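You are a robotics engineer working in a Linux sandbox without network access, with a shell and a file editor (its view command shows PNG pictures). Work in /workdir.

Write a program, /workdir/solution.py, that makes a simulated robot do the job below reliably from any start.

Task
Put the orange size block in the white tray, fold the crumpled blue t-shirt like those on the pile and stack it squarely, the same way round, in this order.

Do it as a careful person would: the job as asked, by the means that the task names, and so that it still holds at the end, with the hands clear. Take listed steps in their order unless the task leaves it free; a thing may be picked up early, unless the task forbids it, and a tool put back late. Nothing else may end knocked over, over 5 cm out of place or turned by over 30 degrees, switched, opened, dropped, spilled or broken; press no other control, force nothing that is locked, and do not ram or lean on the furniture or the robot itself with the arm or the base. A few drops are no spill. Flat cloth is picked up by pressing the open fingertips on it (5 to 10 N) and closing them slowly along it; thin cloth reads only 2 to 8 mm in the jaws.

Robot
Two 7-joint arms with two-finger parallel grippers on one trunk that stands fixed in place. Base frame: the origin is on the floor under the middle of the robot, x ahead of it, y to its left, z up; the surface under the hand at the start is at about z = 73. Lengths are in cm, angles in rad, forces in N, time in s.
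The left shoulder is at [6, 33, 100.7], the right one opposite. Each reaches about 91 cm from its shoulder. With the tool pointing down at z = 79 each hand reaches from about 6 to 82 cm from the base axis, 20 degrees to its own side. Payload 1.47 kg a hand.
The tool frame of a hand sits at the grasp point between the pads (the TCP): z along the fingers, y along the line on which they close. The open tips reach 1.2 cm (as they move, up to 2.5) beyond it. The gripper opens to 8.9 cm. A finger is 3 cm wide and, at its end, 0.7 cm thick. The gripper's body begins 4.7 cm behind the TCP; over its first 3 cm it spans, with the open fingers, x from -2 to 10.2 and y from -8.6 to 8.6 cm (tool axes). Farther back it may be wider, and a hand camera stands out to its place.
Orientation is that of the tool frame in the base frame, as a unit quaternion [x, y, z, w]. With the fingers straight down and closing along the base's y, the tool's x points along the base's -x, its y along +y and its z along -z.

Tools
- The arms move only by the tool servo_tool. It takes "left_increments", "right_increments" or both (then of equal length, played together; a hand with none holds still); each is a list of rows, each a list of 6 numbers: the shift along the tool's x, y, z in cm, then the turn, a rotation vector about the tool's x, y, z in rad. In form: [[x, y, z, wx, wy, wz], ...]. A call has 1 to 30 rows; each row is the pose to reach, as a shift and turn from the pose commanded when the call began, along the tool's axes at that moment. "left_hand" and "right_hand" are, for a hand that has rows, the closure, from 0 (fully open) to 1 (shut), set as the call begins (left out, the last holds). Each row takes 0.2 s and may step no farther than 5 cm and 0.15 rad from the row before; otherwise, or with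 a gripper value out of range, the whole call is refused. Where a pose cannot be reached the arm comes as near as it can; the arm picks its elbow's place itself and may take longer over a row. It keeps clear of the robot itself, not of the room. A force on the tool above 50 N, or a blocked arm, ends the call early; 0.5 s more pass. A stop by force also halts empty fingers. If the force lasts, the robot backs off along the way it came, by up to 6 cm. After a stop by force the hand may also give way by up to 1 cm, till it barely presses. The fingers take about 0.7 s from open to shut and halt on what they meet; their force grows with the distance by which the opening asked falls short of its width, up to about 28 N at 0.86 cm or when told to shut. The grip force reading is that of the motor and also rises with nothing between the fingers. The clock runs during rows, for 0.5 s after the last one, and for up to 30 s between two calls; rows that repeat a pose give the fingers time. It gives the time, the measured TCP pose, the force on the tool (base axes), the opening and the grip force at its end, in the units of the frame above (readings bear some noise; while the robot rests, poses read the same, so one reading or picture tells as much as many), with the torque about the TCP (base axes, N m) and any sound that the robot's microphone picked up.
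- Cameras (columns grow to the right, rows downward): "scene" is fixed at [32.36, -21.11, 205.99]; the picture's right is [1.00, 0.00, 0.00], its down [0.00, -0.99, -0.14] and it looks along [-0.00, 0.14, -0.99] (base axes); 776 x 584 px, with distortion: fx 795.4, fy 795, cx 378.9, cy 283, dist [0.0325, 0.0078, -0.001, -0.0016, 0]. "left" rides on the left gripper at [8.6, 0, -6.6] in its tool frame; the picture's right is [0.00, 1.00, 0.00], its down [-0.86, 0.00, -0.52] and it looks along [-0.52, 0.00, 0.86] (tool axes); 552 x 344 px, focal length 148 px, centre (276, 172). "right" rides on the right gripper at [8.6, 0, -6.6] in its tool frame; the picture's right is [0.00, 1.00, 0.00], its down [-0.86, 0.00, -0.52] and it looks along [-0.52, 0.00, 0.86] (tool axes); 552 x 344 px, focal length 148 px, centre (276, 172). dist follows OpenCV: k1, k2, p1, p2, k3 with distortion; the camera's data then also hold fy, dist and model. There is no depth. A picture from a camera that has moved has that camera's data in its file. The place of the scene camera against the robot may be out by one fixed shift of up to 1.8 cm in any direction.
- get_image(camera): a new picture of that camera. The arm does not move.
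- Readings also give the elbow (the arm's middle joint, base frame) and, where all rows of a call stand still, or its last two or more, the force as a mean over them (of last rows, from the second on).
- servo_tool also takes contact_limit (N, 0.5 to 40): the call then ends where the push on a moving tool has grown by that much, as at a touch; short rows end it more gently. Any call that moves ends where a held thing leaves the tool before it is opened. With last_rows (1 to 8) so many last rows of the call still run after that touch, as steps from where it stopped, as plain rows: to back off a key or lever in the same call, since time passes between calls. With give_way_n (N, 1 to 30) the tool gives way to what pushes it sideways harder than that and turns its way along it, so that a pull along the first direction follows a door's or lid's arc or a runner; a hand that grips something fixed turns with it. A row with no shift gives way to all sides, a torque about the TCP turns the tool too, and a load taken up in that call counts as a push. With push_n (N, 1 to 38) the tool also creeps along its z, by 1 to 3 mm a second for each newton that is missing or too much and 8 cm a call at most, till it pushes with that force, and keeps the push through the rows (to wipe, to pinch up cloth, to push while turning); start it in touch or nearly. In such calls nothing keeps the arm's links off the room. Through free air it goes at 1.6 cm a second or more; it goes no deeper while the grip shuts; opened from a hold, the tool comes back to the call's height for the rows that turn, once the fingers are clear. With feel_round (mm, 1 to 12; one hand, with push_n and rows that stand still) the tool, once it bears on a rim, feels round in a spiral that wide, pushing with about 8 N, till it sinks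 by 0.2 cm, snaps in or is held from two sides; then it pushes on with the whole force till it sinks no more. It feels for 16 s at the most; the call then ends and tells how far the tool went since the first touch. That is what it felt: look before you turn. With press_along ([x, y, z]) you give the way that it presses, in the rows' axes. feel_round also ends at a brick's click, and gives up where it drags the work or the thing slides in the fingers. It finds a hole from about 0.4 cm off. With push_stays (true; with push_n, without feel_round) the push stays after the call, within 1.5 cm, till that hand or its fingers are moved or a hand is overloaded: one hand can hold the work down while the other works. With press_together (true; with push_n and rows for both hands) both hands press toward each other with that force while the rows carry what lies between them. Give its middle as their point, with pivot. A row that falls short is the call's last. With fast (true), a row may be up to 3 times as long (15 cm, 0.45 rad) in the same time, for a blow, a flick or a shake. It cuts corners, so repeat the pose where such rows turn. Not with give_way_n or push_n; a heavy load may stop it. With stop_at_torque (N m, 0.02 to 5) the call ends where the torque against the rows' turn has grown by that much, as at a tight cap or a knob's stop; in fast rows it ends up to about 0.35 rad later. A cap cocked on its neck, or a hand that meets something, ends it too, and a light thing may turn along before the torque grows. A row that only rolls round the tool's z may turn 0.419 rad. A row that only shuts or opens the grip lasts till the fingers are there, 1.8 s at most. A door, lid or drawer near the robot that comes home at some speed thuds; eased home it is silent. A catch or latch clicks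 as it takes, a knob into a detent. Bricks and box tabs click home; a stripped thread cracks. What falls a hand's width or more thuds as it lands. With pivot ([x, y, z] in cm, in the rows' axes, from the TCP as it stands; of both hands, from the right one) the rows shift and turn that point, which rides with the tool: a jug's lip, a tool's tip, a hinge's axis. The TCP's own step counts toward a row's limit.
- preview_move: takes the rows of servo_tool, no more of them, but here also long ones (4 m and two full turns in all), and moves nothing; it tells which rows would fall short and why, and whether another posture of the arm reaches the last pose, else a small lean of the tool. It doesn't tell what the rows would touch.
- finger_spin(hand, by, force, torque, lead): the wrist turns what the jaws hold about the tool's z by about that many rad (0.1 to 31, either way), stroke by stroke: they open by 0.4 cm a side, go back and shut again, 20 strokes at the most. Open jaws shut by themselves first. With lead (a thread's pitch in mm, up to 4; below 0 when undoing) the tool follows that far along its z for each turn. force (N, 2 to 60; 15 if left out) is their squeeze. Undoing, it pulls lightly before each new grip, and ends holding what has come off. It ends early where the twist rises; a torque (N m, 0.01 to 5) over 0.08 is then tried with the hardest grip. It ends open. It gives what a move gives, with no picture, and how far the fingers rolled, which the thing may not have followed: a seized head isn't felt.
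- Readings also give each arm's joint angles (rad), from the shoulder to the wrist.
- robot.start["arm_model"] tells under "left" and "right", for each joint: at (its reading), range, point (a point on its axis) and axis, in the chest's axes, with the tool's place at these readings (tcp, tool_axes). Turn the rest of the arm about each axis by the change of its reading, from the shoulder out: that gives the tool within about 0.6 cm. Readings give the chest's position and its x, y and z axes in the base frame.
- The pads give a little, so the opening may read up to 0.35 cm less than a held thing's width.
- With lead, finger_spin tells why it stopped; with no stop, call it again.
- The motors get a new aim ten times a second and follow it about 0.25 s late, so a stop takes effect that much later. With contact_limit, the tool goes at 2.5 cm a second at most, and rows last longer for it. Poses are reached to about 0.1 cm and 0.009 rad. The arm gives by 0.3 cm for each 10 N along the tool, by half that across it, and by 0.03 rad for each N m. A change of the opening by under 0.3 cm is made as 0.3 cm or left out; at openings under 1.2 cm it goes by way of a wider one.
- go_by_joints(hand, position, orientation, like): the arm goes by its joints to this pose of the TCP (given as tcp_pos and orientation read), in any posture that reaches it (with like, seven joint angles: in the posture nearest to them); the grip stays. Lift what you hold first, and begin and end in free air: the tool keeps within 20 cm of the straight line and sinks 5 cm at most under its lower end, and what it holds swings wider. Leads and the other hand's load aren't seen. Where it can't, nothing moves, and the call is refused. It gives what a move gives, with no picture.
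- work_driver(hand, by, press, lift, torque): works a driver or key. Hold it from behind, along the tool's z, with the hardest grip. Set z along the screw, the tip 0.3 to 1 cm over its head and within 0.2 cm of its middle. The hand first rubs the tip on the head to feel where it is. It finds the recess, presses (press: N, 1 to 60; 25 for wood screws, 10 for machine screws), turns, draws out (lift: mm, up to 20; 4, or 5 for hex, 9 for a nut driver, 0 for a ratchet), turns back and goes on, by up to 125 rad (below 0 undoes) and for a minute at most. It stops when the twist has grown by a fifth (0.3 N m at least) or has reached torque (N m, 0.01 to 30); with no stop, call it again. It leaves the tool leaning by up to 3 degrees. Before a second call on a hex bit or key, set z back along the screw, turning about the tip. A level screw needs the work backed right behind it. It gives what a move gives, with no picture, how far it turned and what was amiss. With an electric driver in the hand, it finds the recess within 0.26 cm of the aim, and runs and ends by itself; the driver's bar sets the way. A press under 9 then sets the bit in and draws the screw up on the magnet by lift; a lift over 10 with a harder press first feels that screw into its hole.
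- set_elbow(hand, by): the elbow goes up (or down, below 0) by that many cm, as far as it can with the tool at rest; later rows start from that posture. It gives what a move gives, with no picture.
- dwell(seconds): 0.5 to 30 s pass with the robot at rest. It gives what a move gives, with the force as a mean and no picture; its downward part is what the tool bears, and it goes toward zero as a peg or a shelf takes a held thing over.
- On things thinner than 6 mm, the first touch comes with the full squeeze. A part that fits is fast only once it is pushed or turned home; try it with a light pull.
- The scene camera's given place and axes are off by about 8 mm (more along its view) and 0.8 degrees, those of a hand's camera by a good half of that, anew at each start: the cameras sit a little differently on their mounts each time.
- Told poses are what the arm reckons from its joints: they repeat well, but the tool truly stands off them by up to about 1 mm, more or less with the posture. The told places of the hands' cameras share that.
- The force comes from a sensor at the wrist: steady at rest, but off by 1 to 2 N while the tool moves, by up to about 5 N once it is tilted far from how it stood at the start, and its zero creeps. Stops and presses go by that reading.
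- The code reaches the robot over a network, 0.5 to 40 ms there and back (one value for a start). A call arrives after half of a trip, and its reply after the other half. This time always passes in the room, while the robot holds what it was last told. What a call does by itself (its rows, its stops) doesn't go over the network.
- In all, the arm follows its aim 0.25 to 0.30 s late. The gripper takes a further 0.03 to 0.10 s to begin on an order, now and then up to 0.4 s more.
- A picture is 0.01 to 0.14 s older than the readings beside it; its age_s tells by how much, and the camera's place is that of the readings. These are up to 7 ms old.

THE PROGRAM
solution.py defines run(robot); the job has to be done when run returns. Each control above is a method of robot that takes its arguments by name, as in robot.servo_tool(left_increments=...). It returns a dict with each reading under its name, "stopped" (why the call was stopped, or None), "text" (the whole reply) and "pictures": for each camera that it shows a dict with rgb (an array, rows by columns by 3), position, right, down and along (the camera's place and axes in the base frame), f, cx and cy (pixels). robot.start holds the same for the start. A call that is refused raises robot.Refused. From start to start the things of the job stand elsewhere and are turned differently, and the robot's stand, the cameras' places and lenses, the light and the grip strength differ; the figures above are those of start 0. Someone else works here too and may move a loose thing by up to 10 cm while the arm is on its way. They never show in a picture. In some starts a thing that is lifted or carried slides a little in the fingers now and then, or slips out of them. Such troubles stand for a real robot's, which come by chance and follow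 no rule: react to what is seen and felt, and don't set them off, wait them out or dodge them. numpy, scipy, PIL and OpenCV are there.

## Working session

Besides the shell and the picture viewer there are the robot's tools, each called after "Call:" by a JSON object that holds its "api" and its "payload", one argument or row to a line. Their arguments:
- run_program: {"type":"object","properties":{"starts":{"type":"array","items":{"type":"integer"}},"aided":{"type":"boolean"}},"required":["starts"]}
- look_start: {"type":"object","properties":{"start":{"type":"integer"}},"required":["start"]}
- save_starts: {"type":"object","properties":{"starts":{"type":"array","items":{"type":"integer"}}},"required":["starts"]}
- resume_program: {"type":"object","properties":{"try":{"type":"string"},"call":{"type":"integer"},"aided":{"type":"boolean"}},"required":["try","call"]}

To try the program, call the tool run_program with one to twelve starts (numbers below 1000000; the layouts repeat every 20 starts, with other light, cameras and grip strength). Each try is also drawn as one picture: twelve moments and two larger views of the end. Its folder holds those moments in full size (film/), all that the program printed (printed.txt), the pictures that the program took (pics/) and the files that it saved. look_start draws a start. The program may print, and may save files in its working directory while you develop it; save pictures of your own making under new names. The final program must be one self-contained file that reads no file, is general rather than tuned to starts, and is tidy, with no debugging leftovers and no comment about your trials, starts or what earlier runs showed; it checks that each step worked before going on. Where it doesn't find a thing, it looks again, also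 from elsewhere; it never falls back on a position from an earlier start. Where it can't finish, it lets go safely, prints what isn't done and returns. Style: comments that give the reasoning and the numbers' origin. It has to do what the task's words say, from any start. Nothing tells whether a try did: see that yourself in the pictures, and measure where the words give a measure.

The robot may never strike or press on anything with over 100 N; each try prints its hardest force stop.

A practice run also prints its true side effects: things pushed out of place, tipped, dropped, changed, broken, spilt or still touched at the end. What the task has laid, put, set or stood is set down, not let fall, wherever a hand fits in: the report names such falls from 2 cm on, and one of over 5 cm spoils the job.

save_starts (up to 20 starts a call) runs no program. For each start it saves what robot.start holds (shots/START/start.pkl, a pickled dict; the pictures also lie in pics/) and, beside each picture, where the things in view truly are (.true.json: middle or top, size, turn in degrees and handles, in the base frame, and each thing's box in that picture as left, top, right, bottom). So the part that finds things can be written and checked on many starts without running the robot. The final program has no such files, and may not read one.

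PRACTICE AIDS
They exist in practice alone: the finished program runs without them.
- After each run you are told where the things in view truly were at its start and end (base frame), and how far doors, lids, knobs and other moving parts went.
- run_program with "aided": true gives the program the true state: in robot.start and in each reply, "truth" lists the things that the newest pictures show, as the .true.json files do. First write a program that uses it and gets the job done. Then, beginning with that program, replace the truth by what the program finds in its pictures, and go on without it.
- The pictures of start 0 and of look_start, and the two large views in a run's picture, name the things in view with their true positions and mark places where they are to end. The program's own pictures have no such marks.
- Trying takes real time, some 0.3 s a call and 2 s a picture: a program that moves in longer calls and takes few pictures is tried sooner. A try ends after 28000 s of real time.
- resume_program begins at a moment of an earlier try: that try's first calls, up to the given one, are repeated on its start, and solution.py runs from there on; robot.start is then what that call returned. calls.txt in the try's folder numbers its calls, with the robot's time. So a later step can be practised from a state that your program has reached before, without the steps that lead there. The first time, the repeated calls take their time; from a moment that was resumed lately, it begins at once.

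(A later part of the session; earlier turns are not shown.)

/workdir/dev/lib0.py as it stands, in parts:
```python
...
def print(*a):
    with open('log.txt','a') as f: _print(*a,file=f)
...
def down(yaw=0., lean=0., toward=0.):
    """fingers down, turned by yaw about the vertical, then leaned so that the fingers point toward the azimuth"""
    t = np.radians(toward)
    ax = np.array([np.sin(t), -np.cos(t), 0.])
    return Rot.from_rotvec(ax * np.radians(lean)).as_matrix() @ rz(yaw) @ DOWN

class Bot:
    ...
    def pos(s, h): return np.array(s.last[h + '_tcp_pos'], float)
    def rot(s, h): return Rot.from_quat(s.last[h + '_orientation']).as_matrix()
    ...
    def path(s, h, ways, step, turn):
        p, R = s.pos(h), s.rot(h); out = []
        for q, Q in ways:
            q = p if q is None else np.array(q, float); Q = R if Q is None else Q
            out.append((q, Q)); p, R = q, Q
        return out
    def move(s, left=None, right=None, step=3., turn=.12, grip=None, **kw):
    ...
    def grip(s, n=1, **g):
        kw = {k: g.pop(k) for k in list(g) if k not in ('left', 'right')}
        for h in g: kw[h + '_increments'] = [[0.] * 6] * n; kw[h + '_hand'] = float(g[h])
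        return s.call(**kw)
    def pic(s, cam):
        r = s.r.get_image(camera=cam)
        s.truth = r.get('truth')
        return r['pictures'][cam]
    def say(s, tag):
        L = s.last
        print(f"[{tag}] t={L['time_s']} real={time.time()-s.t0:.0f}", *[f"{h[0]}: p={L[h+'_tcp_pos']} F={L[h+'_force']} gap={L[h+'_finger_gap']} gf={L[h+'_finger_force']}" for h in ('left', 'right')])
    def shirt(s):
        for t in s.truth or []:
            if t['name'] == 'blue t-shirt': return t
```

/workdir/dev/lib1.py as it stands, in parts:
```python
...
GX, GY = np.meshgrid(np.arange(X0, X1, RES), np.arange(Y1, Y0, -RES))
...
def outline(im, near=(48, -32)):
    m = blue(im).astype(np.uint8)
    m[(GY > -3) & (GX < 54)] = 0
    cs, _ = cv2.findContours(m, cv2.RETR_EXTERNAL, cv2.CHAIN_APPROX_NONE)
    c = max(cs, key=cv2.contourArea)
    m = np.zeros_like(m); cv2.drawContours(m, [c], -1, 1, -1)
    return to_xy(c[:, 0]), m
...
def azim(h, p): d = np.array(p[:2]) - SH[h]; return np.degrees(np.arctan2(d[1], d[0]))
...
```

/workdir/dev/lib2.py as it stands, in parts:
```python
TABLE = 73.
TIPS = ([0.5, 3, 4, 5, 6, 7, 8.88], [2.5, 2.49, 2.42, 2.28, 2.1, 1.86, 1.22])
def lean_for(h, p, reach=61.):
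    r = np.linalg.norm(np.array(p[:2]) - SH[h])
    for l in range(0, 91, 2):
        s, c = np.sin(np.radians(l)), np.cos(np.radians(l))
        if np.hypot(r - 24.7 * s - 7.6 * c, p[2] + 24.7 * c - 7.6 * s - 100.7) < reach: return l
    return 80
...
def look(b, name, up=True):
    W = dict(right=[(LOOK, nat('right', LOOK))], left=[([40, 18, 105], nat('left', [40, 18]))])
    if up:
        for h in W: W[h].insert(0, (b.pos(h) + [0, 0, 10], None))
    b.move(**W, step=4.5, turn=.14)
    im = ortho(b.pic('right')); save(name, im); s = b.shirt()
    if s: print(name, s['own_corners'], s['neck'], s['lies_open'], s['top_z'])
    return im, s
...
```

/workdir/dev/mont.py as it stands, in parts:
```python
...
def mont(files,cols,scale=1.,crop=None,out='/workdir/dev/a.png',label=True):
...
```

```bash
cd /workdir; cat dev/lib1.py dev/lib2.py; echo ------; cat dev/e2.py; echo -----; cat dev/e3.py; cat dev/show.sh dev/mont.py
```

```text
RES = 0.25
X0, X1, Y0, Y1 = 15., 95., -85., 30.
GX, GY = np.meshgrid(np.arange(X0, X1, RES), np.arange(Y1, Y0, -RES))
def project(c, P):
    d = P - np.array(c['position'])
    z = d @ np.array(c['along']); z = np.where(z < 1, np.nan, z)
    x, y = d @ np.array(c['right']) / z, d @ np.array(c['down']) / z
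    if 'dist' in c:
        k1, k2, p1, p2, k3 = c['dist']; r2 = x * x + y * y; g = 1 + k1 * r2 + k2 * r2 ** 2 + k3 * r2 ** 3
        x, y = x * g + 2 * p1 * x * y + p2 * (r2 + 2 * x * x), y * g + p1 * (r2 + 2 * y * y) + 2 * p2 * x * y
    return c['cx'] + c['f'] * x, c['cy'] + c.get('fy', c['f']) * y
def ortho(c, z=73.3):
    u, v = project(c, np.stack([GX, GY, z + 0 * GX], -1))
    return cv2.remap(c['rgb'], np.nan_to_num(u - .5, nan=-9).astype(np.float32), np.nan_to_num(v - .5, nan=-9).astype(np.float32), cv2.INTER_CUBIC)
def to_xy(px): px = np.asarray(px, float); return np.stack([X0 + px[..., 0] * RES, Y1 - px[..., 1] * RES], -1)
def to_px(xy): xy = np.asarray(xy, float); return np.stack([(xy[..., 0] - X0) / RES, (Y1 - xy[..., 1]) / RES], -1)
def blue(im):
    f = cv2.GaussianBlur(im.astype(np.float32), (0, 0), .7) + 6
    return (f[..., 2] > 1.45 * f[..., 0]) & (f[..., 2] > 1.15 * f[..., 1])
def outline(im, near=(48, -32)):
    m = blue(im).astype(np.uint8)
    m[(GY > -3) & (GX < 54)] = 0
    cs, _ = cv2.findContours(m, cv2.RETR_EXTERNAL, cv2.CHAIN_APPROX_NONE)
    c = max(cs, key=cv2.contourArea)
    m = np.zeros_like(m); cv2.drawContours(m, [c], -1, 1, -1)
    return to_xy(c[:, 0]), m
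def save(name, im): cv2.imwrite(name + '.png', im[..., ::-1])
SH = {'left': np.array([6., 33.]), 'right': np.array([6., -33.])}
def azim(h, p): d = np.array(p[:2]) - SH[h]; return np.degrees(np.arctan2(d[1], d[0]))
def nat(h, p, lean=0., close=None):
    """natural orientation at p; close: azimuth of the closing line"""
    az = azim(h, p); yaw = 180 + az
    if close is not None: yaw += (close - 90 - yaw + 90) % 180 - 90
    return down(yaw, lean, az)
def quat(R): return [float(v) for v in Rot.from_matrix(R).as_quat()]
def joints(b, h, p, R):
    a = Arm(b.r.start, h); rest = np.array([0, 0, 0, 1.2, 0, 1.2, 0.])
    q, e, e2 = a.ik(np.array(p, float), R, rest, rest)
    b.last = b.r.go_by_joints(hand=h, position=[float(v) for v in p], orientation=quat(R), like=[float(v) for v in q])
def inside(m, p, r=3.):
    """middle of the cloth within r of p"""
    k = (m > 0) & ((GX - p[0]) ** 2 + (GY - p[1]) ** 2 < r * r)
    return np.array([GX[k].mean(), GY[k].mean()])
TABLE = 73.
TIPS = ([0.5, 3, 4, 5, 6, 7, 8.88], [2.5, 2.49, 2.42, 2.28, 2.1, 1.86, 1.22])
def lean_for(h, p, reach=61.):
    r = np.linalg.norm(np.array(p[:2]) - SH[h])
    for l in range(0, 91, 2):
        s, c = np.sin(np.radians(l)), np.cos(np.radians(l))
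        if np.hypot(r - 24.7 * s - 7.6 * c, p[2] + 24.7 * c - 7.6 * s - 100.7) < reach: return l
    return 80
def ang(d): return np.degrees(np.arctan2(d[1], d[0]))
def yaw_for(h, p, close):
    yaw = 180 + azim(h, p)
    return yaw + (close - 90 - yaw + 90) % 180 - 90
def pose(h, p, yaw): return (np.array(p, float), down(yaw, lean_for(h, p), azim(h, p)))
def pinch2(b, pts, gap=4., force=7):
    """pts: hand -> (xy, closing azimuth)"""
    W = {}; yaws = {}
    for h, (xy, close) in pts.items():
        l = lean_for(h, [*xy, 75.5], 62); az = azim(h, xy)
        yaw = yaw_for(h, xy, close)
        off = (yaw - az) % 360 - 180
        if l > 0:
            if abs(off) > 40: yaw -= off - np.sign(off) * 40; off = np.sign(off) * 40
            l = l / np.cos(np.radians(off))
        R = down(yaw, l, yaw - 180); yaws[h] = yaw
        P = np.array([*xy, TABLE]) - R[:, 2] * np.interp(gap, *TIPS) + [0, 0, 1.2 * np.sin(np.radians(l))]
        W[h] = [(P + [0, 0, 9], R), (P + [0, 0, .7], R)]
    g = {h: 1 - gap / 8.88 for h in pts}
    b.move(**W, step=4.5, turn=.14, grip=g); b.say('over')
    b.grip(n=3, **g, push_n=force); b.say('pressed')
    b.grip(n=2, **{h: 1 for h in pts}, push_n=force); b.say('shut')
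    return yaws
LOOK = [55, -33, 112]
def look(b, name, up=True):
    W = dict(right=[(LOOK, nat('right', LOOK))], left=[([40, 18, 105], nat('left', [40, 18]))])
    if up:
        for h in W: W[h].insert(0, (b.pos(h) + [0, 0, 10], None))
    b.move(**W, step=4.5, turn=.14)
    im = ortho(b.pic('right')); save(name, im); s = b.shirt()
    if s: print(name, s['own_corners'], s['neck'], s['lies_open'], s['top_z'])
    return im, s
def hang_lay(b, yaws, pts, d, hang, yc=-30., x0=66., x1=29.):
    P = {h: b.pos(h) for h in yaws}
    turn = 90 - ang(P['left'] - P['right']); turn = (turn + 180) % 360 - 180
    mid = (P['left'] + P['right']) / 2; d0 = np.linalg.norm((P['left'] - P['right'])[:2]); a0 = 90 - turn
    def at(c, a, d, z, t):
        u = np.array([np.cos(np.radians(a)), np.sin(np.radians(a))]) * d / 2
        return {'left': pose('left', [*(c + u), z], yaws['left'] + t), 'right': pose('right', [*(c - u), z], yaws['right'] + t)}
    ks = [at(mid[:2], a0, d0, 85, 0)]
    for f in (.33, .66, 1.):
        ks.append(at(mid[:2] + f * (np.array([(45 + x0) / 2, yc]) - mid[:2]), a0 + f * turn, d0 + f * (d - d0), 85 + f * (TABLE + hang + 8 - 85), f * turn))
    b.move(**{h: [k[h] for k in ks] for h in yaws}, step=4, turn=.14, grip={h: 1 for h in yaws}); b.say('hang')
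    b.pic('scene'); print(b.shirt())
    sg = np.sign(x1 - x0)
    ks = [at(np.array([x0, yc]), 90, d, TABLE + 2.5 + hang + 1.5, turn), at(np.array([x0 + 3 * sg, yc]), 90, d, TABLE + 2.5 + hang - 1, turn)]
    for f in (.25, .5, .75, 1.):
        ks.append(at(np.array([x0 + 3 * sg + f * (x1 - x0 - 5 * sg), yc]), 90, d, 77 + (1 - f) * (TABLE + 1.5 + hang - 77), turn))
    ks.append(at(np.array([x1, yc]), 90, d + 1, 76.3, turn))
    b.move(**{h: [k[h] for k in ks] for h in yaws}, step=4, turn=.14); b.say('laid')
    b.grip(left=.5, right=.5)
def arc(b, yaws, moves, tilt=0.):
    """moves: hand -> (unit vector across the fold line, radius, final tip height)"""
    W = {}
    for h, (u, r, zf) in moves.items():
        p0, R0 = b.pos(h), b.rot(h); tip0 = p0 + R0[:, 2] * 2.5; W[h] = []
        for t in np.linspace(0, np.pi, 7)[1:]:
            tip = tip0 + np.r_[u * r * (1 - np.cos(t)), max(.75 * r * np.sin(t), 0) + zf * t / np.pi]
            R = R0
            if lean_for(h, p0, 62) > 0 or lean_for(h, tip - R0[:, 2] * 2.5) > 0: R = pose(h, tip - R0[:, 2] * 2.5, yaws[h])[1]
            W[h].append((tip - R[:, 2] * 2.5, R))
    b.move(**W, step=3, turn=.14); b.say('arc')
    b.grip(**{h: .6 for h in moves})
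def pinch3(b, pts, gap=4., force=7, z=TABLE, extra=0):
    """pts: hand -> (xy, yaw)"""
    W = {}
    for h, (xy, yaw) in pts.items():
        l = lean_for(h, [*xy, 75.5], 62); az = azim(h, xy)
        off = (yaw - az) % 180; off = min(off, 180 - off); sg = 1 if np.cos(np.radians(yaw - az)) > 0 else -1
        R = down(yaw, max(extra, l / max(.6, np.cos(np.radians(off)))), yaw if sg > 0 else yaw - 180)
        P = np.array([*xy, z]) - R[:, 2] * np.interp(gap, *TIPS) + [0, 0, 1.2 * np.sqrt(1 - R[2, 2] ** 2)]
        mid = b.rot(h) @ Rot.from_rotvec(Rot.from_matrix(b.rot(h).T @ R).as_rotvec() / 2).as_matrix()
        W[h] = [(P + [0, 0, 12], R), (P + [0, 0, 1.2], R)]
    g = {h: 1 - gap / 8.88 for h in pts}
    b.move(**W, step=4.5, turn=.14, grip=g); b.say('over')
    b.grip(n=3, **g, push_n=force); b.say('pressed')
    b.grip(n=2, **{h: 1 for h in pts}, push_n=force); b.say('shut')
    return {h: v[1] for h, v in pts.items()}
------
TABLE = 73.
def pinch(b, h, xy, close, gap, tips, tag, lean=0.):
    R = nat(h, xy, lean, close); tip = np.interp(gap, *tips)
    P = np.array([*xy, TABLE]) - R[:, 2] * tip
    b.move(**{h: [(P + [0, 0, 10], R), (P + [0, 0, 1.0], R)]}, step=4.5, turn=.14, grip={h: 1 - gap / 8.88}); b.say(tag + ' over')
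    b.grip(n=4, **{h: 1 - gap / 8.88}, push_n=7); b.say(tag + ' pressed')
    b.grip(n=4, **{h: 1}, push_n=7); b.say(tag + ' shut')
def run(robot):
    b = Bot(robot)
    v = int(robot.start['pictures']['scene']['position'][0] * 100 + .5)
    gap = {3236: 4., 4273: 6., 4985: 4., 3392: 6., 6104: 3., 6876: 3.}[v]
    LOOK = [55, -33, 112]
    joints(b, 'left', [40, 25, 105], nat('left', [40, 25])); b.say('home')
    joints(b, 'right', LOOK, nat('right', LOOK)); b.say('home')
    tips = ([0.5, 2, 3, 4, 5, 6, 7, 8.88], [2.5, 2.5, 2.45, 2.35, 2.2, 2.0, 1.8, 1.2])
    if v == 3236:
        b.move(left=([45, -10, 78], nat('left', [45, -10])), step=4.5)
        out = []
        for g in tips[0]:
            b.move(left=([45, -10, 76.5], None), grip={'left': 1 - g / 8.88}); b.grip(n=3, left=1 - g / 8.88)
            b.move(left=([45, -10, 73], None), step=.2, contact_limit=2); b.say(f'touch {g}')
        b.move(left=[([45, -10, 90], None), ([40, 25, 105], nat('left', [40, 25]))], step=4.5)
    im = ortho(b.pic('right')); save('o0', im); c, m = outline(im)
    ctr = np.array([GX[m > 0].mean(), GY[m > 0].mean()])
    tip = c[np.argmax(np.linalg.norm(c - ctr, axis=1))]; g = inside(m, tip, 3.5); d = tip - ctr
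    pinch(b, 'right', g, np.degrees(np.arctan2(d[1], d[0])) + 90, gap, tips, 'A')
    b.move(right=[(b.pos('right') + [0, 0, 10], None), ([45, -22, 130], down(160, 45, -20))], step=4.5, turn=.14); b.say('A up')
    b.pic('scene'); b.pic('left'); s = b.shirt(); print(s)
    low = min(p[2] for p in s['own_corners']); hang = 130 - low
    b.move(right=[([45, -20, 73 + hang], None), ([45, -50, 73 + hang - 24], down(160, 45, -20))], left=[(None, None), ([48, -5, 105], nat('left', [48, -5]))], step=4.5, turn=.14); b.say('A laid')
    b.pic('scene'); im = ortho(b.pic('left')); save('o1', im); print(b.shirt()); c, m = outline(im)
    tip = c[np.argmax(c[:, 1])]; g = inside(m, tip, 3.5); d = tip - inside(m, tip, 8)
    pinch(b, 'left', g, np.degrees(np.arctan2(d[1], d[0])) + 90, gap, tips, 'B')
    b.move(right=([40, -60, 105], None), left=(b.pos('left') + [0, 0, 10], None), grip={'right': 0}, step=3)
    b.move(left=([45, -22, 135], down(130, 70, -52)), step=4.5, turn=.14); b.say('B up')
    b.pic('scene'); b.pic('right'); s = b.shirt(); print(s)
    low = min(p[2] for p in s['own_corners']); hang = 135 - low
    b.move(left=[([45, -28, 73 + hang], down(130, 70, -58)), ([45, -3, 73 + hang - 22], down(135, 70, -45))], right=[(None, None), ([50, -45, 105], nat('right', [50, -45]))], step=4.5, turn=.14); b.say('B laid')
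    b.pic('scene'); im = ortho(b.pic('right')); save('o2', im); print(b.shirt()); c, m = outline(im)
    tip = c[np.argmin(c[:, 1])]; g = inside(m, tip, 3.5); d = tip - inside(m, tip, 8)
    pinch(b, 'right', g, np.degrees(np.arctan2(d[1], d[0])) + 90, gap, tips, 'C')
    span = hang - 6
    b.move(right=[(b.pos('right') + [0, 0, 10], None), ([55, -30 - span / 2, 112], down(160, 30, -20))], left=[(None, None), ([55, -30 + span / 2, 112], down(140, 50, -40))], step=4.5, turn=.14); b.say('C up')
    b.pic('scene'); print(b.shirt())
    b.move(right=[([62, -30 - span / 2, 100], None), ([32, -30 - span / 2, 77], down(150, 0))], left=[([62, -30 + span / 2, 100], None), ([32, -30 + span / 2, 77], down(130, 0))], step=4.5, turn=.14); b.say('C laid')
    b.grip(left=.4, right=.4)
    b.move(right=[(b.pos('right') + [0, 0, 15], None), (LOOK, nat('right', LOOK))], left=[(b.pos('left') + [0, 0, 15], None), ([40, 25, 105], nat('left', [40, 25]))], step=4.5, turn=.14); b.say('end')
    b.pic('scene'); im = ortho(b.pic('right')); save('o3', im); print(b.shirt())
-----
def run(robot):
    b = Bot(robot)
    yc = -29.7; d = 6.
    y = pinch3(b, {'left': (np.array([63., yc + d]), 270), 'right': (np.array([63., yc - d]), 90)}, 3.5)
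    def at(x, z): return {'left': pose('left', [x, -26 + d + .3, z], y['left']), 'right': (np.array([x, -26 - d - .3, z]), down(90, 12, 90))}
    ks = [at(60, 85), at(45, 102), at(35, 117)]
    b.move(**{h: [k[h] for k in ks] for h in y}, step=4, turn=.14, grip={h: 1 for h in y}); b.say('hang')
    b.pic('scene'); print(b.shirt()); b.pic('left'); b.pic('right')
    ks = [at(35, 115), at(38, 112), at(56, 94), at(54, 88), at(45, 81), at(39, 77.5)]
    b.move(**{h: [k[h] for k in ks] for h in y}, step=3, turn=.14); b.say('laid')
    b.grip(left=.6, right=.6)
    im, s = look(b, 'o3'); b.pic('scene'); print(s)
#!/bin/bash
# show.sh: log and ortho pictures of the newest run
cd /workdir; d=${1:-$(ls -d runs/* | tail -1)}; echo $d; date; cut -c1-${W:-330} $d/log.txt | grep -v "^\[over\|^\[pressed"; python3 -c "
import sys,glob; sys.path.insert(0,'dev')
from mont import *
f=sorted(glob.glob('$d/o*.png'))[${S:-0}:]
mont(f,min(len(f),4),${Z:-1.7},(20,100,260,380),'dev/b.png')"
import sys,cv2,numpy as np,glob
def mont(files,cols,scale=1.,crop=None,out='/workdir/dev/a.png',label=True):
    ims=[]
    for f in files:
        im=cv2.imread(f) if isinstance(f,str) else f
        if im is None: im=np.zeros((50,50,3),np.uint8)
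        if crop: im=im[crop[1]:crop[3],crop[0]:crop[2]]
        im=cv2.resize(im,None,fx=scale,fy=scale,interpolation=cv2.INTER_AREA if scale<1 else cv2.INTER_CUBIC)
        if label and isinstance(f,str): cv2.putText(im,f.split('runs/')[-1].replace('_start','s').replace('pics/','').replace('.png',''),(3,13),0,.45,(0,255,255),1)
        ims.append(im)
    H=max(i.shape[0] for i in ims); W=max(i.shape[1] for i in ims)
    rows=-(-len(ims)//cols); o=np.zeros((rows*H,cols*W,3),np.uint8)
    for k,i in enumerate(ims): o[k//cols*H:k//cols*H+i.shape[0],k%cols*W:k%cols*W+i.shape[1]]=i
    cv2.imwrite(out,o)
if __name__=='__main__':
    mont(sys.argv[3:],int(sys.argv[1]),float(sys.argv[2]))
```

View /workdir/start0/pics/000_scene.png

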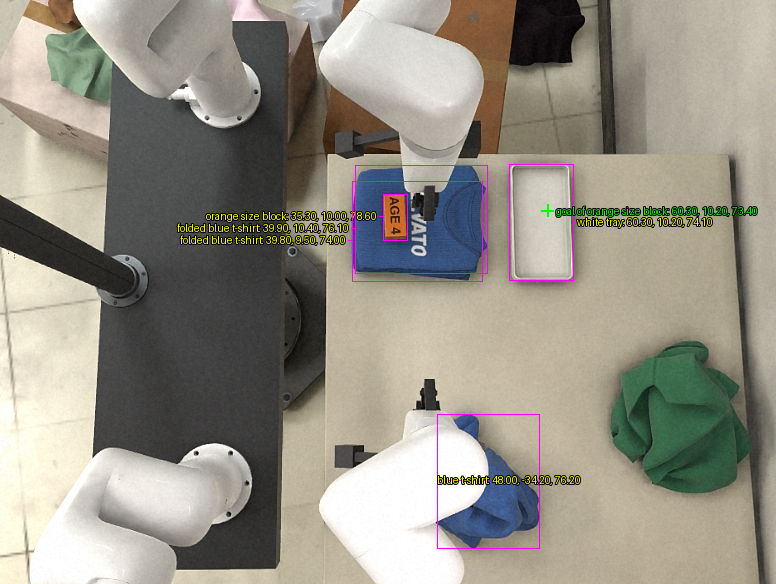

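```bash
cd /workdir; ls runs/012_start1 runs/012_start1/pics runs/009_start1 runs/003_start0 runs/003_start3 runs/003_start12; tail -5 runs/012_start1/calls.txt | cut -c1-200; python3 dev/mont.py 4 1.5 runs/009_start1/o*.png runs/012_start1/o*.png >/dev/null; python3 -c "
import sys,glob; sys.path.insert(0,'dev')
from mont import *
f=sorted(glob.glob('runs/009_start1/o*.png'))[-1:]+sorted(glob.glob('runs/012_start1/o*.png'))+sorted(glob.glob('runs/013_start1/o*.png'))
mont(f,4,1.5,(20,100,260,380),'dev/b.png')"
```

```text
runs/003_start0:
calls.txt
film
film.png
o0.png
o1.png
o2.png
o3.png
pics
printed.txt
solution.py

runs/003_start12:
calls.txt
film
film.png
o0.png
o1.png
o2.png
o3.png
pics
printed.txt
solution.py

runs/003_start3:
calls.txt
film
film.png
o0.png
o1.png
o2.png
o3.png
pics
printed.txt
solution.py

runs/009_start1:
calls.txt
film
film.png
log.txt
o1.png
o2.png
pics
printed.txt
solution.py

runs/012_start1:
calls.txt
film
film.png
log.txt
o1.png
o2.png
o3.png
pics
printed.txt
solution.py

runs/012_start1/pics:
089_scene.json
089_scene.png
106_right.json
106_right.png
122_right.json
122_right.png
128_scene.json
128_scene.png
129_left.json
129_left.png
133_right.json
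133_right.png
134_scene.json
134_scene.png
101 200.1 s servo_tool
102 201.2 s servo_tool
103 204.8 s servo_tool
104 204.8 s get_image
105 204.8 s get_image
```

View /workdir/dev/b.png

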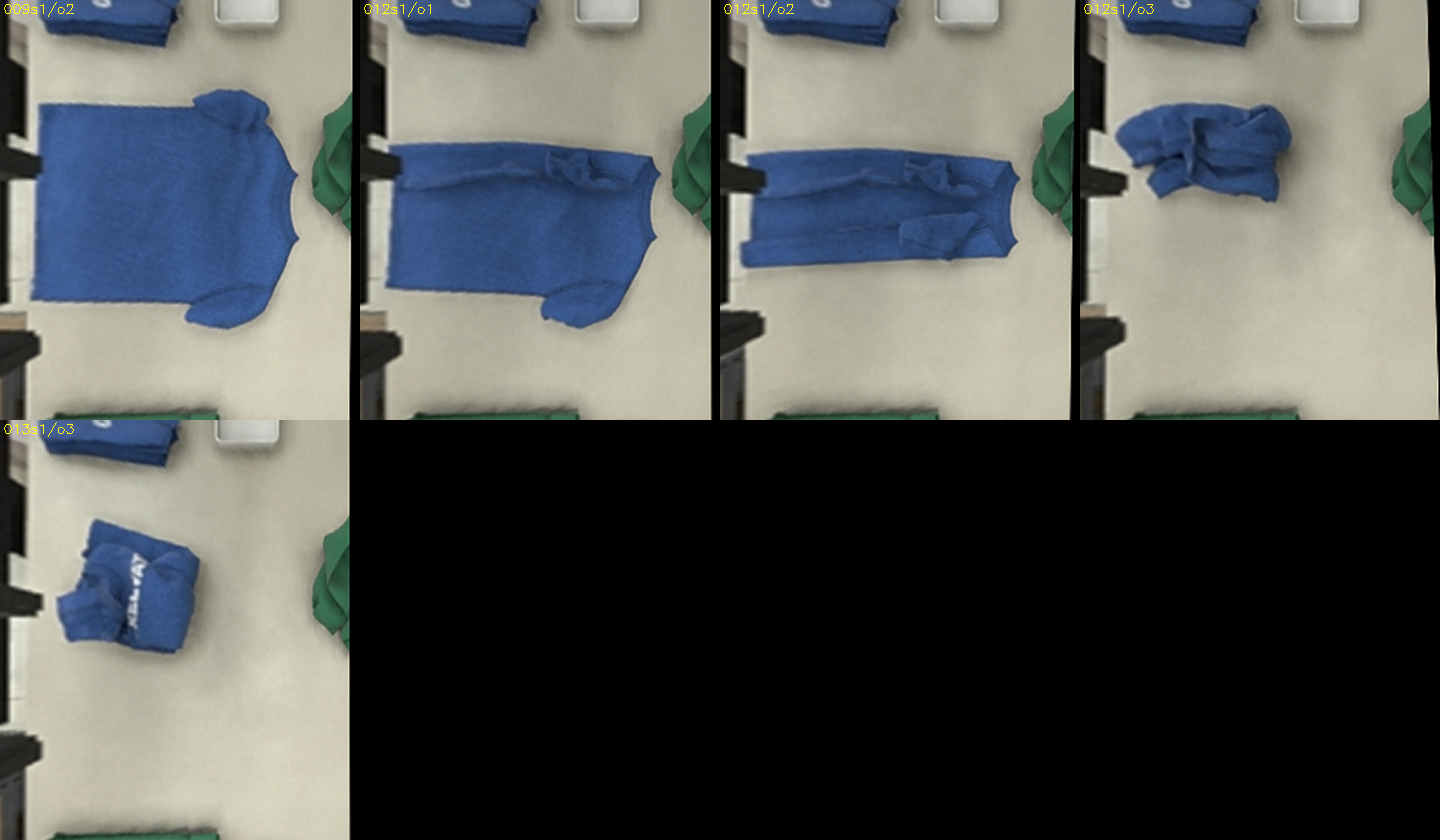

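```bash
cd /workdir; python3 -c "
import sys,glob; sys.path.insert(0,'dev')
from mont import *
f=[f'runs/003_start{s}/o{k}.png' for s in (0,1,3,12) for k in (0,1,2,3)]
mont(f,8,.8,(20,100,260,380),'dev/a.png')
f=sorted(glob.glob('runs/00[4-9]_start1/o*.png')+glob.glob('runs/01[01]_start1/o*.png'))
mont(f,6,1.,(20,100,260,380),'dev/b.png')"; cat runs/012_start1/log.txt | cut -c1-250 | tail -32
```

```text
[shut] t=138.5 real=28 l: p=[28.67, -13.88, 75.7] F=[0.5, -1.4, 7.4] gap=0.4 gf=22.0 r: p=[54.95, -33.07, 112.01] F=[0.0, 0.2, -0.2] gap=4.48 gf=0.0
  short left 0.5 [ 28.7  -24.26  76.25] [ 28.67 -24.48  76.7 ] [1.339, 0.75, -0.176, 1.585, 0.157, 0.817, 1.101] []
[arc] t=140.2 real=41 l: p=[28.7, -24.26, 76.25] F=[0.4, 0.3, 3.0] gap=0.4 gf=21.2 r: p=[54.96, -33.09, 112.01] F=[0.2, 0.2, -0.2] gap=4.48 gf=0.0
[over] t=145.1 real=68 l: p=[59.01, -11.74, 76.0] F=[0.1, 0.0, 0.0] gap=3.0 gf=0.2 r: p=[54.96, -33.09, 112.0] F=[0.3, 0.1, -0.1] gap=4.48 gf=0.1
[pressed] t=146.3 real=80 l: p=[59.09, -12.01, 75.73] F=[-0.4, 0.0, 5.4] gap=3.04 gf=0.1 r: p=[54.95, -33.08, 112.02] F=[0.2, 0.2, 0.0] gap=4.48 gf=0.1
[shut] t=148.2 real=100 l: p=[59.14, -12.05, 75.78] F=[-0.4, -0.2, 7.8] gap=0.4 gf=22.2 r: p=[54.94, -33.07, 112.02] F=[0.3, 0.1, 0.0] gap=4.48 gf=0.1
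[arc] t=150.6 real=123 l: p=[58.3, -24.97, 76.57] F=[0.3, 1.1, 4.4] gap=0.36 gf=22.0 r: p=[54.96, -33.09, 112.01] F=[0.2, 0.0, -0.1] gap=4.48 gf=0.0
  short left 0.8 [ 58.15 -24.96  84.14] [ 58.35 -25.02  84.93] [0.96, 0.92, -0.173, 1.25, 0.239, 0.464, 0.709] []
o1 [[24.4, -42.3, 73.8], [26.9, -26.0, 74.8], [56.7, -22.3, 74.9], [55.5, -46.2, 73.1]] [67.6, -28.4, 73.2] 0.73 76.7
[over] t=160.7 real=158 l: p=[40.05, 17.91, 105.19] F=[0.0, 0.0, 0.2] gap=3.56 gf=0.1 r: p=[27.85, -42.82, 76.04] F=[0.3, -0.1, -0.6] gap=3.48 gf=0.0
[pressed] t=161.8 real=166 l: p=[40.04, 17.91, 105.17] F=[0.2, -0.1, 0.1] gap=3.56 gf=0.1 r: p=[27.91, -42.79, 75.63] F=[-2.3, 1.6, 11.0] gap=3.56 gf=1.5
[shut] t=163.2 real=175 l: p=[40.05, 17.9, 105.17] F=[0.2, -0.1, 0.1] gap=3.56 gf=0.0 r: p=[28.0, -42.84, 75.68] F=[0.2, 1.9, 6.3] gap=0.0 gf=18.1
[arc] t=164.9 real=181 l: p=[40.06, 17.9, 105.17] F=[0.1, 0.2, 0.1] gap=3.56 gf=0.1 r: p=[27.91, -32.23, 76.37] F=[0.7, 0.4, -0.2] gap=0.0 gf=18.3
[over] t=170.5 real=190 l: p=[40.07, 17.89, 105.17] F=[0.2, -0.1, -0.1] gap=3.56 gf=0.1 r: p=[60.1, -44.66, 76.11] F=[0.6, 0.4, 0.1] gap=3.0 gf=0.1
[pressed] t=171.6 real=198 l: p=[40.05, 17.91, 105.17] F=[0.2, 0.0, 0.1] gap=3.56 gf=0.1 r: p=[60.17, -44.73, 75.74] F=[-2.0, 0.7, 8.5] gap=3.04 gf=1.5
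[shut] t=173.6 real=217 l: p=[40.06, 17.9, 105.17] F=[0.0, 0.0, 0.1] gap=3.56 gf=0.0 r: p=[60.19, -44.79, 75.75] F=[0.4, 0.0, 6.0] gap=0.32 gf=21.2
  short right 0.5 [ 60.02 -30.66  76.79] [ 60.19 -30.79  77.25] [0.468, 0.578, -0.456, 1.934, 0.377, 0.717, -0.213] []
[arc] t=176.4 real=248 l: p=[40.07, 17.89, 105.17] F=[0.0, -0.1, -0.1] gap=3.56 gf=0.1 r: p=[60.02, -30.66, 76.79] F=[-0.2, -0.1, 0.3] gap=0.32 gf=21.9
o2 [[24.2, -34.5, 74.5], [26.9, -27.5, 74.8], [56.5, -23.3, 74.9], [58.7, -36.4, 74.8]] [67.6, -29.1, 73.2] 0.53 76.7
[over] t=184.7 real=280 l: p=[62.95, -20.34, 76.45] F=[0.4, 0.0, 0.2] gap=2.96 gf=0.1 r: p=[63.05, -36.44, 76.24] F=[0.1, 0.0, 0.4] gap=3.0 gf=0.1
[pressed] t=185.8 real=287 l: p=[63.13, -20.86, 76.1] F=[0.0, 0.8, 4.3] gap=3.0 gf=0.1 r: p=[63.21, -36.46, 75.91] F=[-1.8, 0.3, 7.2] gap=3.04 gf=1.2
[shut] t=191.6 real=334 l: p=[63.2, -21.23, 76.07] F=[-1.3, 1.2, 7.9] gap=0.36 gf=6.2 r: p=[63.23, -36.48, 75.85] F=[0.3, -0.6, 7.0] gap=0.0 gf=18.2
  short left 0.6 [ 35.12 -20.85 116.39] [ 35.  -20.7 117. ] [1.321, 0.326, -0.339, 1.155, 0.129, 1.407, -0.449] []
[hang] t=195.0 real=354 l: p=[35.12, -20.85, 116.39] F=[0.6, -0.2, -1.0] gap=0.36 gf=5.7 r: p=[35.0, -35.21, 116.6] F=[0.0, 0.2, -0.3] gap=0.0 gf=17.8
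{'name': 'blue t-shirt', 'centre': [35.4, -21.6, 93.3], 'corners': [[42.3, -27.3, 86.7], [43.4, -16.6, 102.3], [25.3, -18.8, 77.1], [30.8, -25.8, 99.8]], 'top_z': 114.9, 'own_corners': [[32.8, -26.4, 73.2], [30.7, -22.7, 76.7], [36.5, -26.6, 101.5], 
  short left 0.6 [ 39.27 -20.4   77.98] [ 39.  -20.7  77.5] [1.234, 0.735, -0.276, 1.588, 0.281, 0.789, -0.642] []
  short right 0.6 [ 38.7  -35.81  77.53] [ 39.  -35.3  77.5] [0.859, -0.058, -0.976, 2.74, -0.04, 0.456, 1.517] []
[laid] t=200.1 real=389 l: p=[39.27, -20.4, 77.98] F=[-4.3, 16.1, 8.5] gap=0.4 gf=6.2 r: p=[38.7, -35.81, 77.53] F=[4.9, -16.0, -7.9] gap=0.0 gf=18.2
  short left 3.1 [ 39.79  15.73 107.05] [ 40.  18. 105.] [1.175, -0.363, -0.552, 2.037, -0.232, 1.473, 0.284] []
  short right 1.8 [ 54.63 -31.28 112.12] [ 55. -33. 112.] [1.234, 0.098, -1.25, 1.562, 0.058, 1.532, -0.037] []
o3 [[31.2, -25.0, 74.0], [29.0, -22.4, 74.3], [50.1, -27.7, 73.9], [44.6, -15.6, 73.1]] [47.9, -17.8, 79.9] 0.24 81.5
{'name': 'blue t-shirt', 'centre': [43.9, -19.4, 75.3], 'corners': [[51.9, -28.1, 73.6], [53.3, -14.3, 75.2], [26.5, -17.0, 74.2], [33.3, -27.7, 73.8]], 'top_z': 81.5, 'own_corners': [[31.2, -25.0, 74.0], [29.0, -22.4, 74.3], [50.1, -27.7, 73.9], [44
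```

View /workdir/dev/a.png

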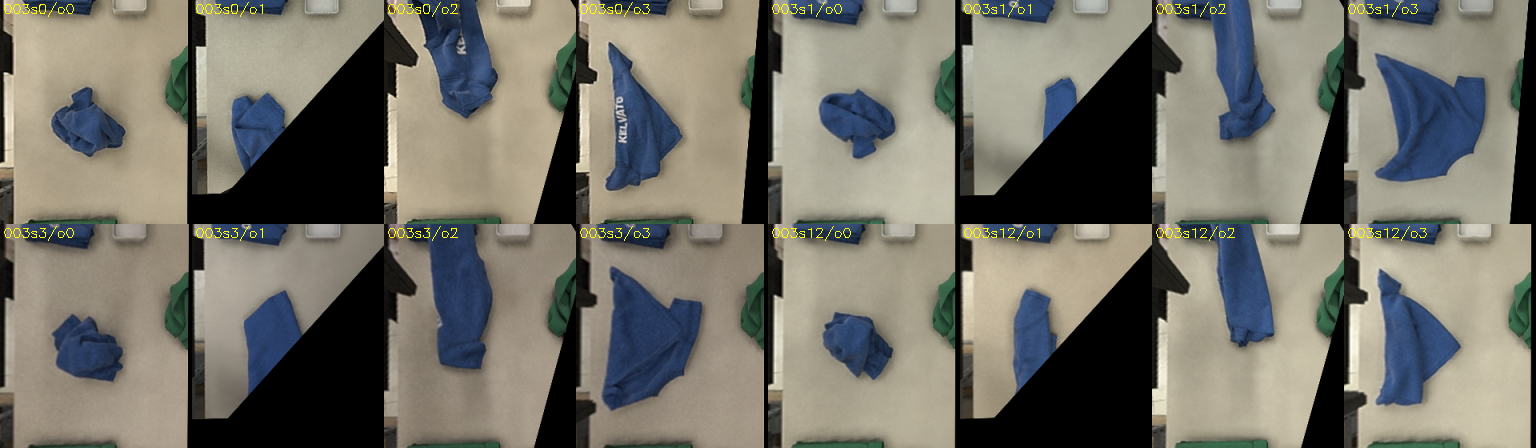

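View /workdir/dev/b.png

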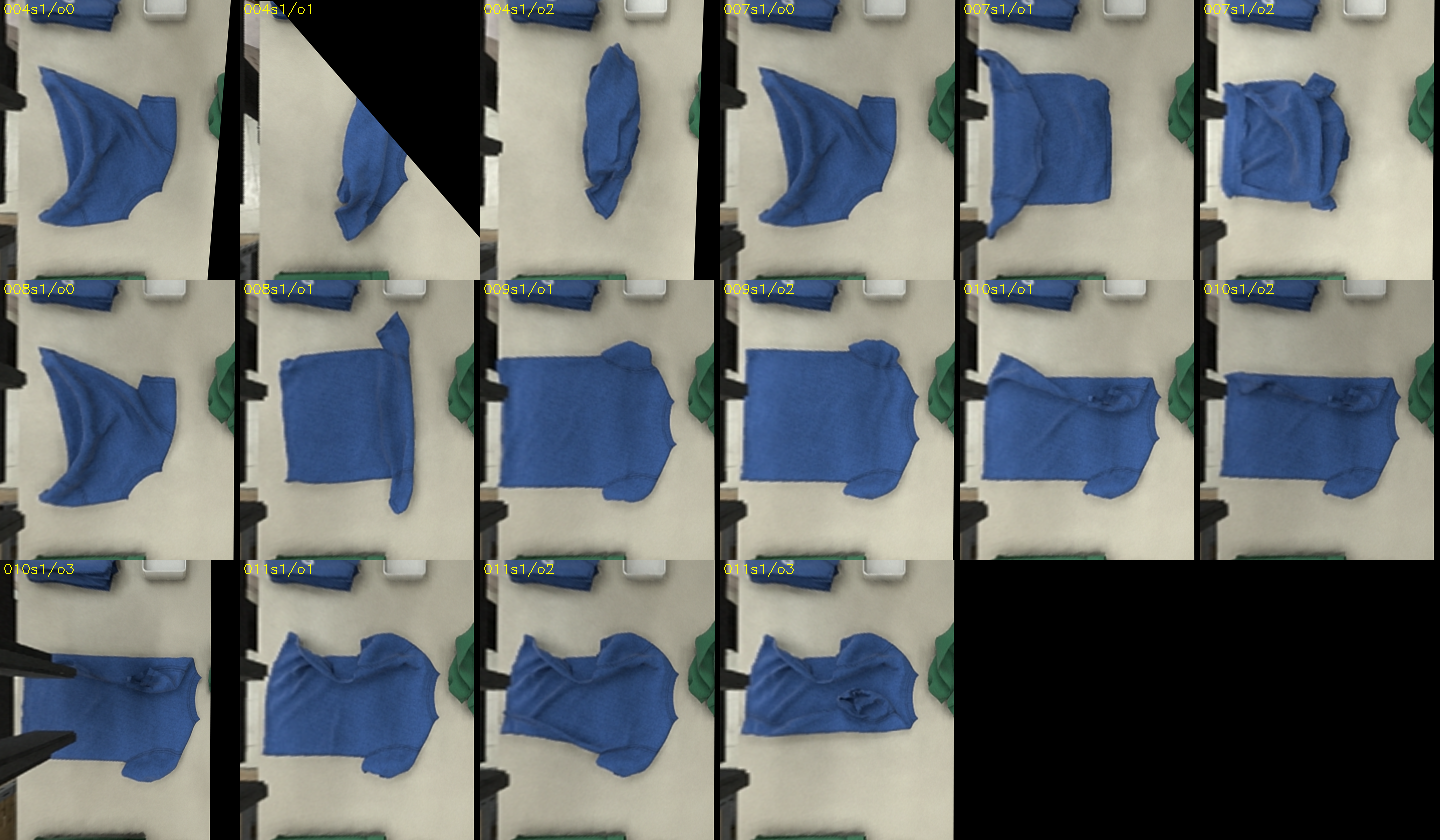

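```bash
cd /workdir/dev; cat > lib3.py <<'EOF'
def tool(h, tip, yaw, gap=0.5, level=False, out=0.):
    """pose for the fingertips at tip; level: lean only about the closing line"""
    tip = np.array(tip, float); az = azim(h, tip); t = np.interp(gap, *TIPS)
    l = lean_for(h, tip + [0, 0, t], 62)
    if level:
        c = np.cos(np.radians(yaw - az))
        R = down(yaw, max(out, l / max(.6, abs(c))), yaw if c > 0 else yaw - 180)
    else:
        R = down(yaw, l, az)
        if out > l: R = down(yaw, out, yaw)
    return tip - R[:, 2] * t + [0, 0, 1.2 * np.sqrt(max(0, 1 - R[2, 2] ** 2))], R
def tip_of(b, h): return b.pos(h) + b.rot(h)[:, 2] * 2.5
def pinch4(b, pts, gap=3.5, force=7, z=TABLE, out=0., above=1.2):
    W = {}
    for h, (xy, yaw) in pts.items():
        P, R = tool(h, [*xy, z], yaw, gap, True, out)
        W[h] = [(P + [0, 0, 10], R), (P + [0, 0, above], R)]
    g = {h: 1 - gap / 8.88 for h in pts}
    b.move(**W, step=4.5, turn=.14, grip=g); b.say('over')
    b.grip(n=3, **g, push_n=force); b.say('pressed')
    b.grip(n=2, **{h: 1 for h in pts}, push_n=force); b.say('shut')
    return {h: v[1] for h, v in pts.items()}
def carry(b, yaws, ways, step=3., out=0., level=True):
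    b.move(**{h: [tool(h, p, yaws[h], level=level, out=out) for p in ways[h]] for h in ways}, step=step, turn=.14, grip={h: 1 for h in ways})
EOF
cat > e5.py <<'EOF'
def run(robot):
    b = Bot(robot)
    A = {'left': np.array([28.3, -22.8]), 'right': np.array([27., -36.5])}
    y = pinch4(b, {'left': (A['left'], 270), 'right': (A['right'], 90)}, 3.5, out=8, above=1.8)
    E = {'left': np.array([62.5, -22.8]), 'right': np.array([62.5, -36.5])}
    prof = [(.1, 5), (.3, 11), (.5, 14.5), (.7, 11.5), (.9, 6), (1, 3)]
    carry(b, y, {h: [[*(A[h] + f * (E[h] - A[h])), TABLE + z] for f, z in prof] for h in y}, out=8); b.say('folded')
    b.grip(left=.6, right=.6)
    im, s = look(b, 'o1'); b.pic('scene')
    c, m = outline(im); x0 = np.percentile(GX[(m > 0) & (abs(GY + 29.7) < 6)], .5); ys = GY[(m > 0) & (abs(GX - x0 - 2.5) < .5)]; print(x0, ys.min(), ys.max())
    A = {'left': np.array([x0 + 2, ys.max() - 2.2]), 'right': np.array([x0 + 2, ys.min() + 2.2])}
    y = pinch4(b, {'left': (A['left'], 270), 'right': (A['right'], 90)}, 4, out=8, above=3)
    d = (A['left'][1] - A['right'][1]) / 2
    def at(x, z, yc): return {'left': [x, yc + d, TABLE + z], 'right': [x, yc - d, TABLE + z]}
    ks = [at(x0 + 5, 6, -29.7), at(x0 + 12, 17, -29.7), at(x0 + 12, 26, -29.7), at(32, 26, -22)]
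    carry(b, y, {h: [k[h] for k in ks] for h in y}, out=8); b.say('hang'); b.pic('scene'); print(b.shirt()); b.pic('left')
    ks = [at(32, 22.5, -22), at(35, 20, -22), at(44, 11, -22), at(50, 4.5, -22), at(52, 2.5, -22)]
    carry(b, y, {h: [k[h] for k in ks] for h in y}, step=2, out=8); b.say('laid')
    b.grip(left=.6, right=.6)
    im, s = look(b, 'o2'); b.pic('scene'); print(s)
EOF
cat lib0.py kin.py lib1.py lib2.py lib3.py e5.py > ../solution.py
```

```text
(no output)
```

Call:
{"api": "resume_program", "payload": {
  "try": "012_start1",
  "call": 94,
  "aided": true
}}

```text
start 1: the program ran to its end; ended at 220 s after 19 calls; force stops 0; side effects: none; picture: runs/014_start1/film.png
truly, at the start (base frame, cm): orange size block middle [34.5, 7.4, 78.6], turned -88.0 degrees; team tee tray top [60.3, 10.2, 73.4], turned -90.0 degrees; blue t-shirt middle [47.5, -31.4, 76.2], its own corners (two of the hem, then the upper outer ends) [[48.5, -27.1, 73.1], [50.4, -32.0, 73.2], [48.7, -42.7, 73.1], [42.1, -27.6, 73.1]], the middle of its top edge [47.3, -34.9, 77.3], 19% lying open; folded blue t-shirt middle [39.1, 7.7, 76.1], turned -91.0 degrees; folded blue t-shirt middle [39.0, 6.7, 74.0], turned -94.0 degrees; white tray middle [60.3, 10.2, 74.1], turned -90.0 degrees
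truly, at the end (base frame, cm): orange size block middle [34.5, 7.4, 78.6], turned -88.0 degrees; team tee tray top [60.3, 10.2, 73.4], turned -90.0 degrees; blue t-shirt middle [44.8, -20.7, 74.7], its own corners (two of the hem, then the upper outer ends) [[42.1, -27.0, 73.2], [39.1, -17.0, 73.2], [41.1, -13.6, 73.1], [40.1, -26.9, 73.1]], the middle of its top edge [31.0, -20.1, 73.2], 30% lying open; folded blue t-shirt middle [39.1, 7.7, 76.1], turned -91.0 degrees; folded blue t-shirt middle [39.0, 6.7, 74.0], turned -94.0 degrees; white tray middle [60.3, 10.2, 74.1], turned -90.0 degrees
```

```bash
cd /workdir; bash dev/show.sh; ls runs/014_start1/pics; python3 dev/mont.py 2 .9 $(ls runs/014_start1/pics/*.png | tail -7 | grep -v right)
```

```text
runs/014_start1
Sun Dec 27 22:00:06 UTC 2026
[shut] t=188.4 real=32 l: p=[28.35, -22.81, 76.06] F=[-0.5, 1.3, 6.5] gap=0.28 gf=22.1 r: p=[27.11, -36.6, 76.0] F=[-1.1, 0.3, 6.3] gap=0.24 gf=21.5
  short left 0.5 [ 62.51 -21.17  78.22] [ 62.5        -21.29543091  78.71875818] [0.511, 1.162, 0.297, 0.981, 0.403, 0.688, 1.881] []
[folded] t=192.5 real=63 l: p=[62.51, -21.17, 78.22] F=[0.3, -0.2, 0.0] gap=0.24 gf=22.5 r: p=[62.37, -36.21, 78.35] F=[0.0, 0.1, -0.2] gap=0.24 gf=21.6
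o1 [[65.9, -35.7, 76.0], [64.1, -27.5, 74.1], [56.9, -23.2, 74.8], [58.4, -36.1, 74.0]] [67.5, -28.7, 73.2] 0.27 77.2
46.25 -38.25 -19.75
[shut] t=206.0 real=135 l: p=[48.41, -21.95, 76.74] F=[-0.2, -0.4, 4.3] gap=0.6 gf=22.1 r: p=[48.44, -35.98, 76.94] F=[-0.5, -0.5, 6.0] gap=0.52 gf=21.7
[hang] t=210.7 real=206 l: p=[31.99, -14.52, 101.36] F=[0.1, -0.2, 0.0] gap=0.56 gf=21.6 r: p=[31.88, -29.22, 101.3] F=[0.5, 0.4, -0.5] gap=0.48 gf=22.2
{'name': 'blue t-shirt', 'centre': [32.2, -20.7, 89.6], 'corners': [[38.1, -28.2, 83.6], [35.7, -12.4, 84.3], [30.1, -11.8, 78.7], [29.6, -29.0, 95.6]], 'top_z': 101.0, 'own_corners': [[36.0, -26.3, 81.8], [33.7, -16.4, 81.2], [34.7, -13.5, 82.9], [33.0, -27.0, 83.9]], 'lies_open': 0.1, 'neck': [28.9, -20.2, 76.6]}
[laid] t=215.1 real=261 l: p=[52.06, -14.67, 78.11] F=[0.1, -0.2, 0.1] gap=0.56 gf=21.8 r: p=[52.03, -29.24, 78.15] F=[0.2, 0.3, 0.1] gap=0.48 gf=22.1
o2 [[42.1, -27.0, 73.2], [39.1, -17.0, 73.2], [41.1, -13.6, 73.1], [40.1, -26.9, 73.1]] [31.0, -20.1, 73.2] 0.3 77.3
{'name': 'blue t-shirt', 'centre': [44.8, -20.7, 74.7], 'corners': [[53.3, -13.0, 75.7], [31.6, -11.3, 74.7], [30.7, -27.2, 73.7], [54.2, -30.0, 74.9]], 'top_z': 77.3, 'own_corners': [[42.1, -27.0, 73.2], [39.1, -17.0, 73.2], [41.1, -13.6, 73.1], [40.1, -26.9, 73.1]], 'lies_open': 0.3, 'neck': [31.0, -20.1, 73.2]}
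124_right.json
124_right.png
132_right.json
132_right.png
133_scene.json
133_scene.png
139_scene.json
139_scene.png
140_left.json
140_left.png
144_right.json
144_right.png
145_scene.json
145_scene.png
```

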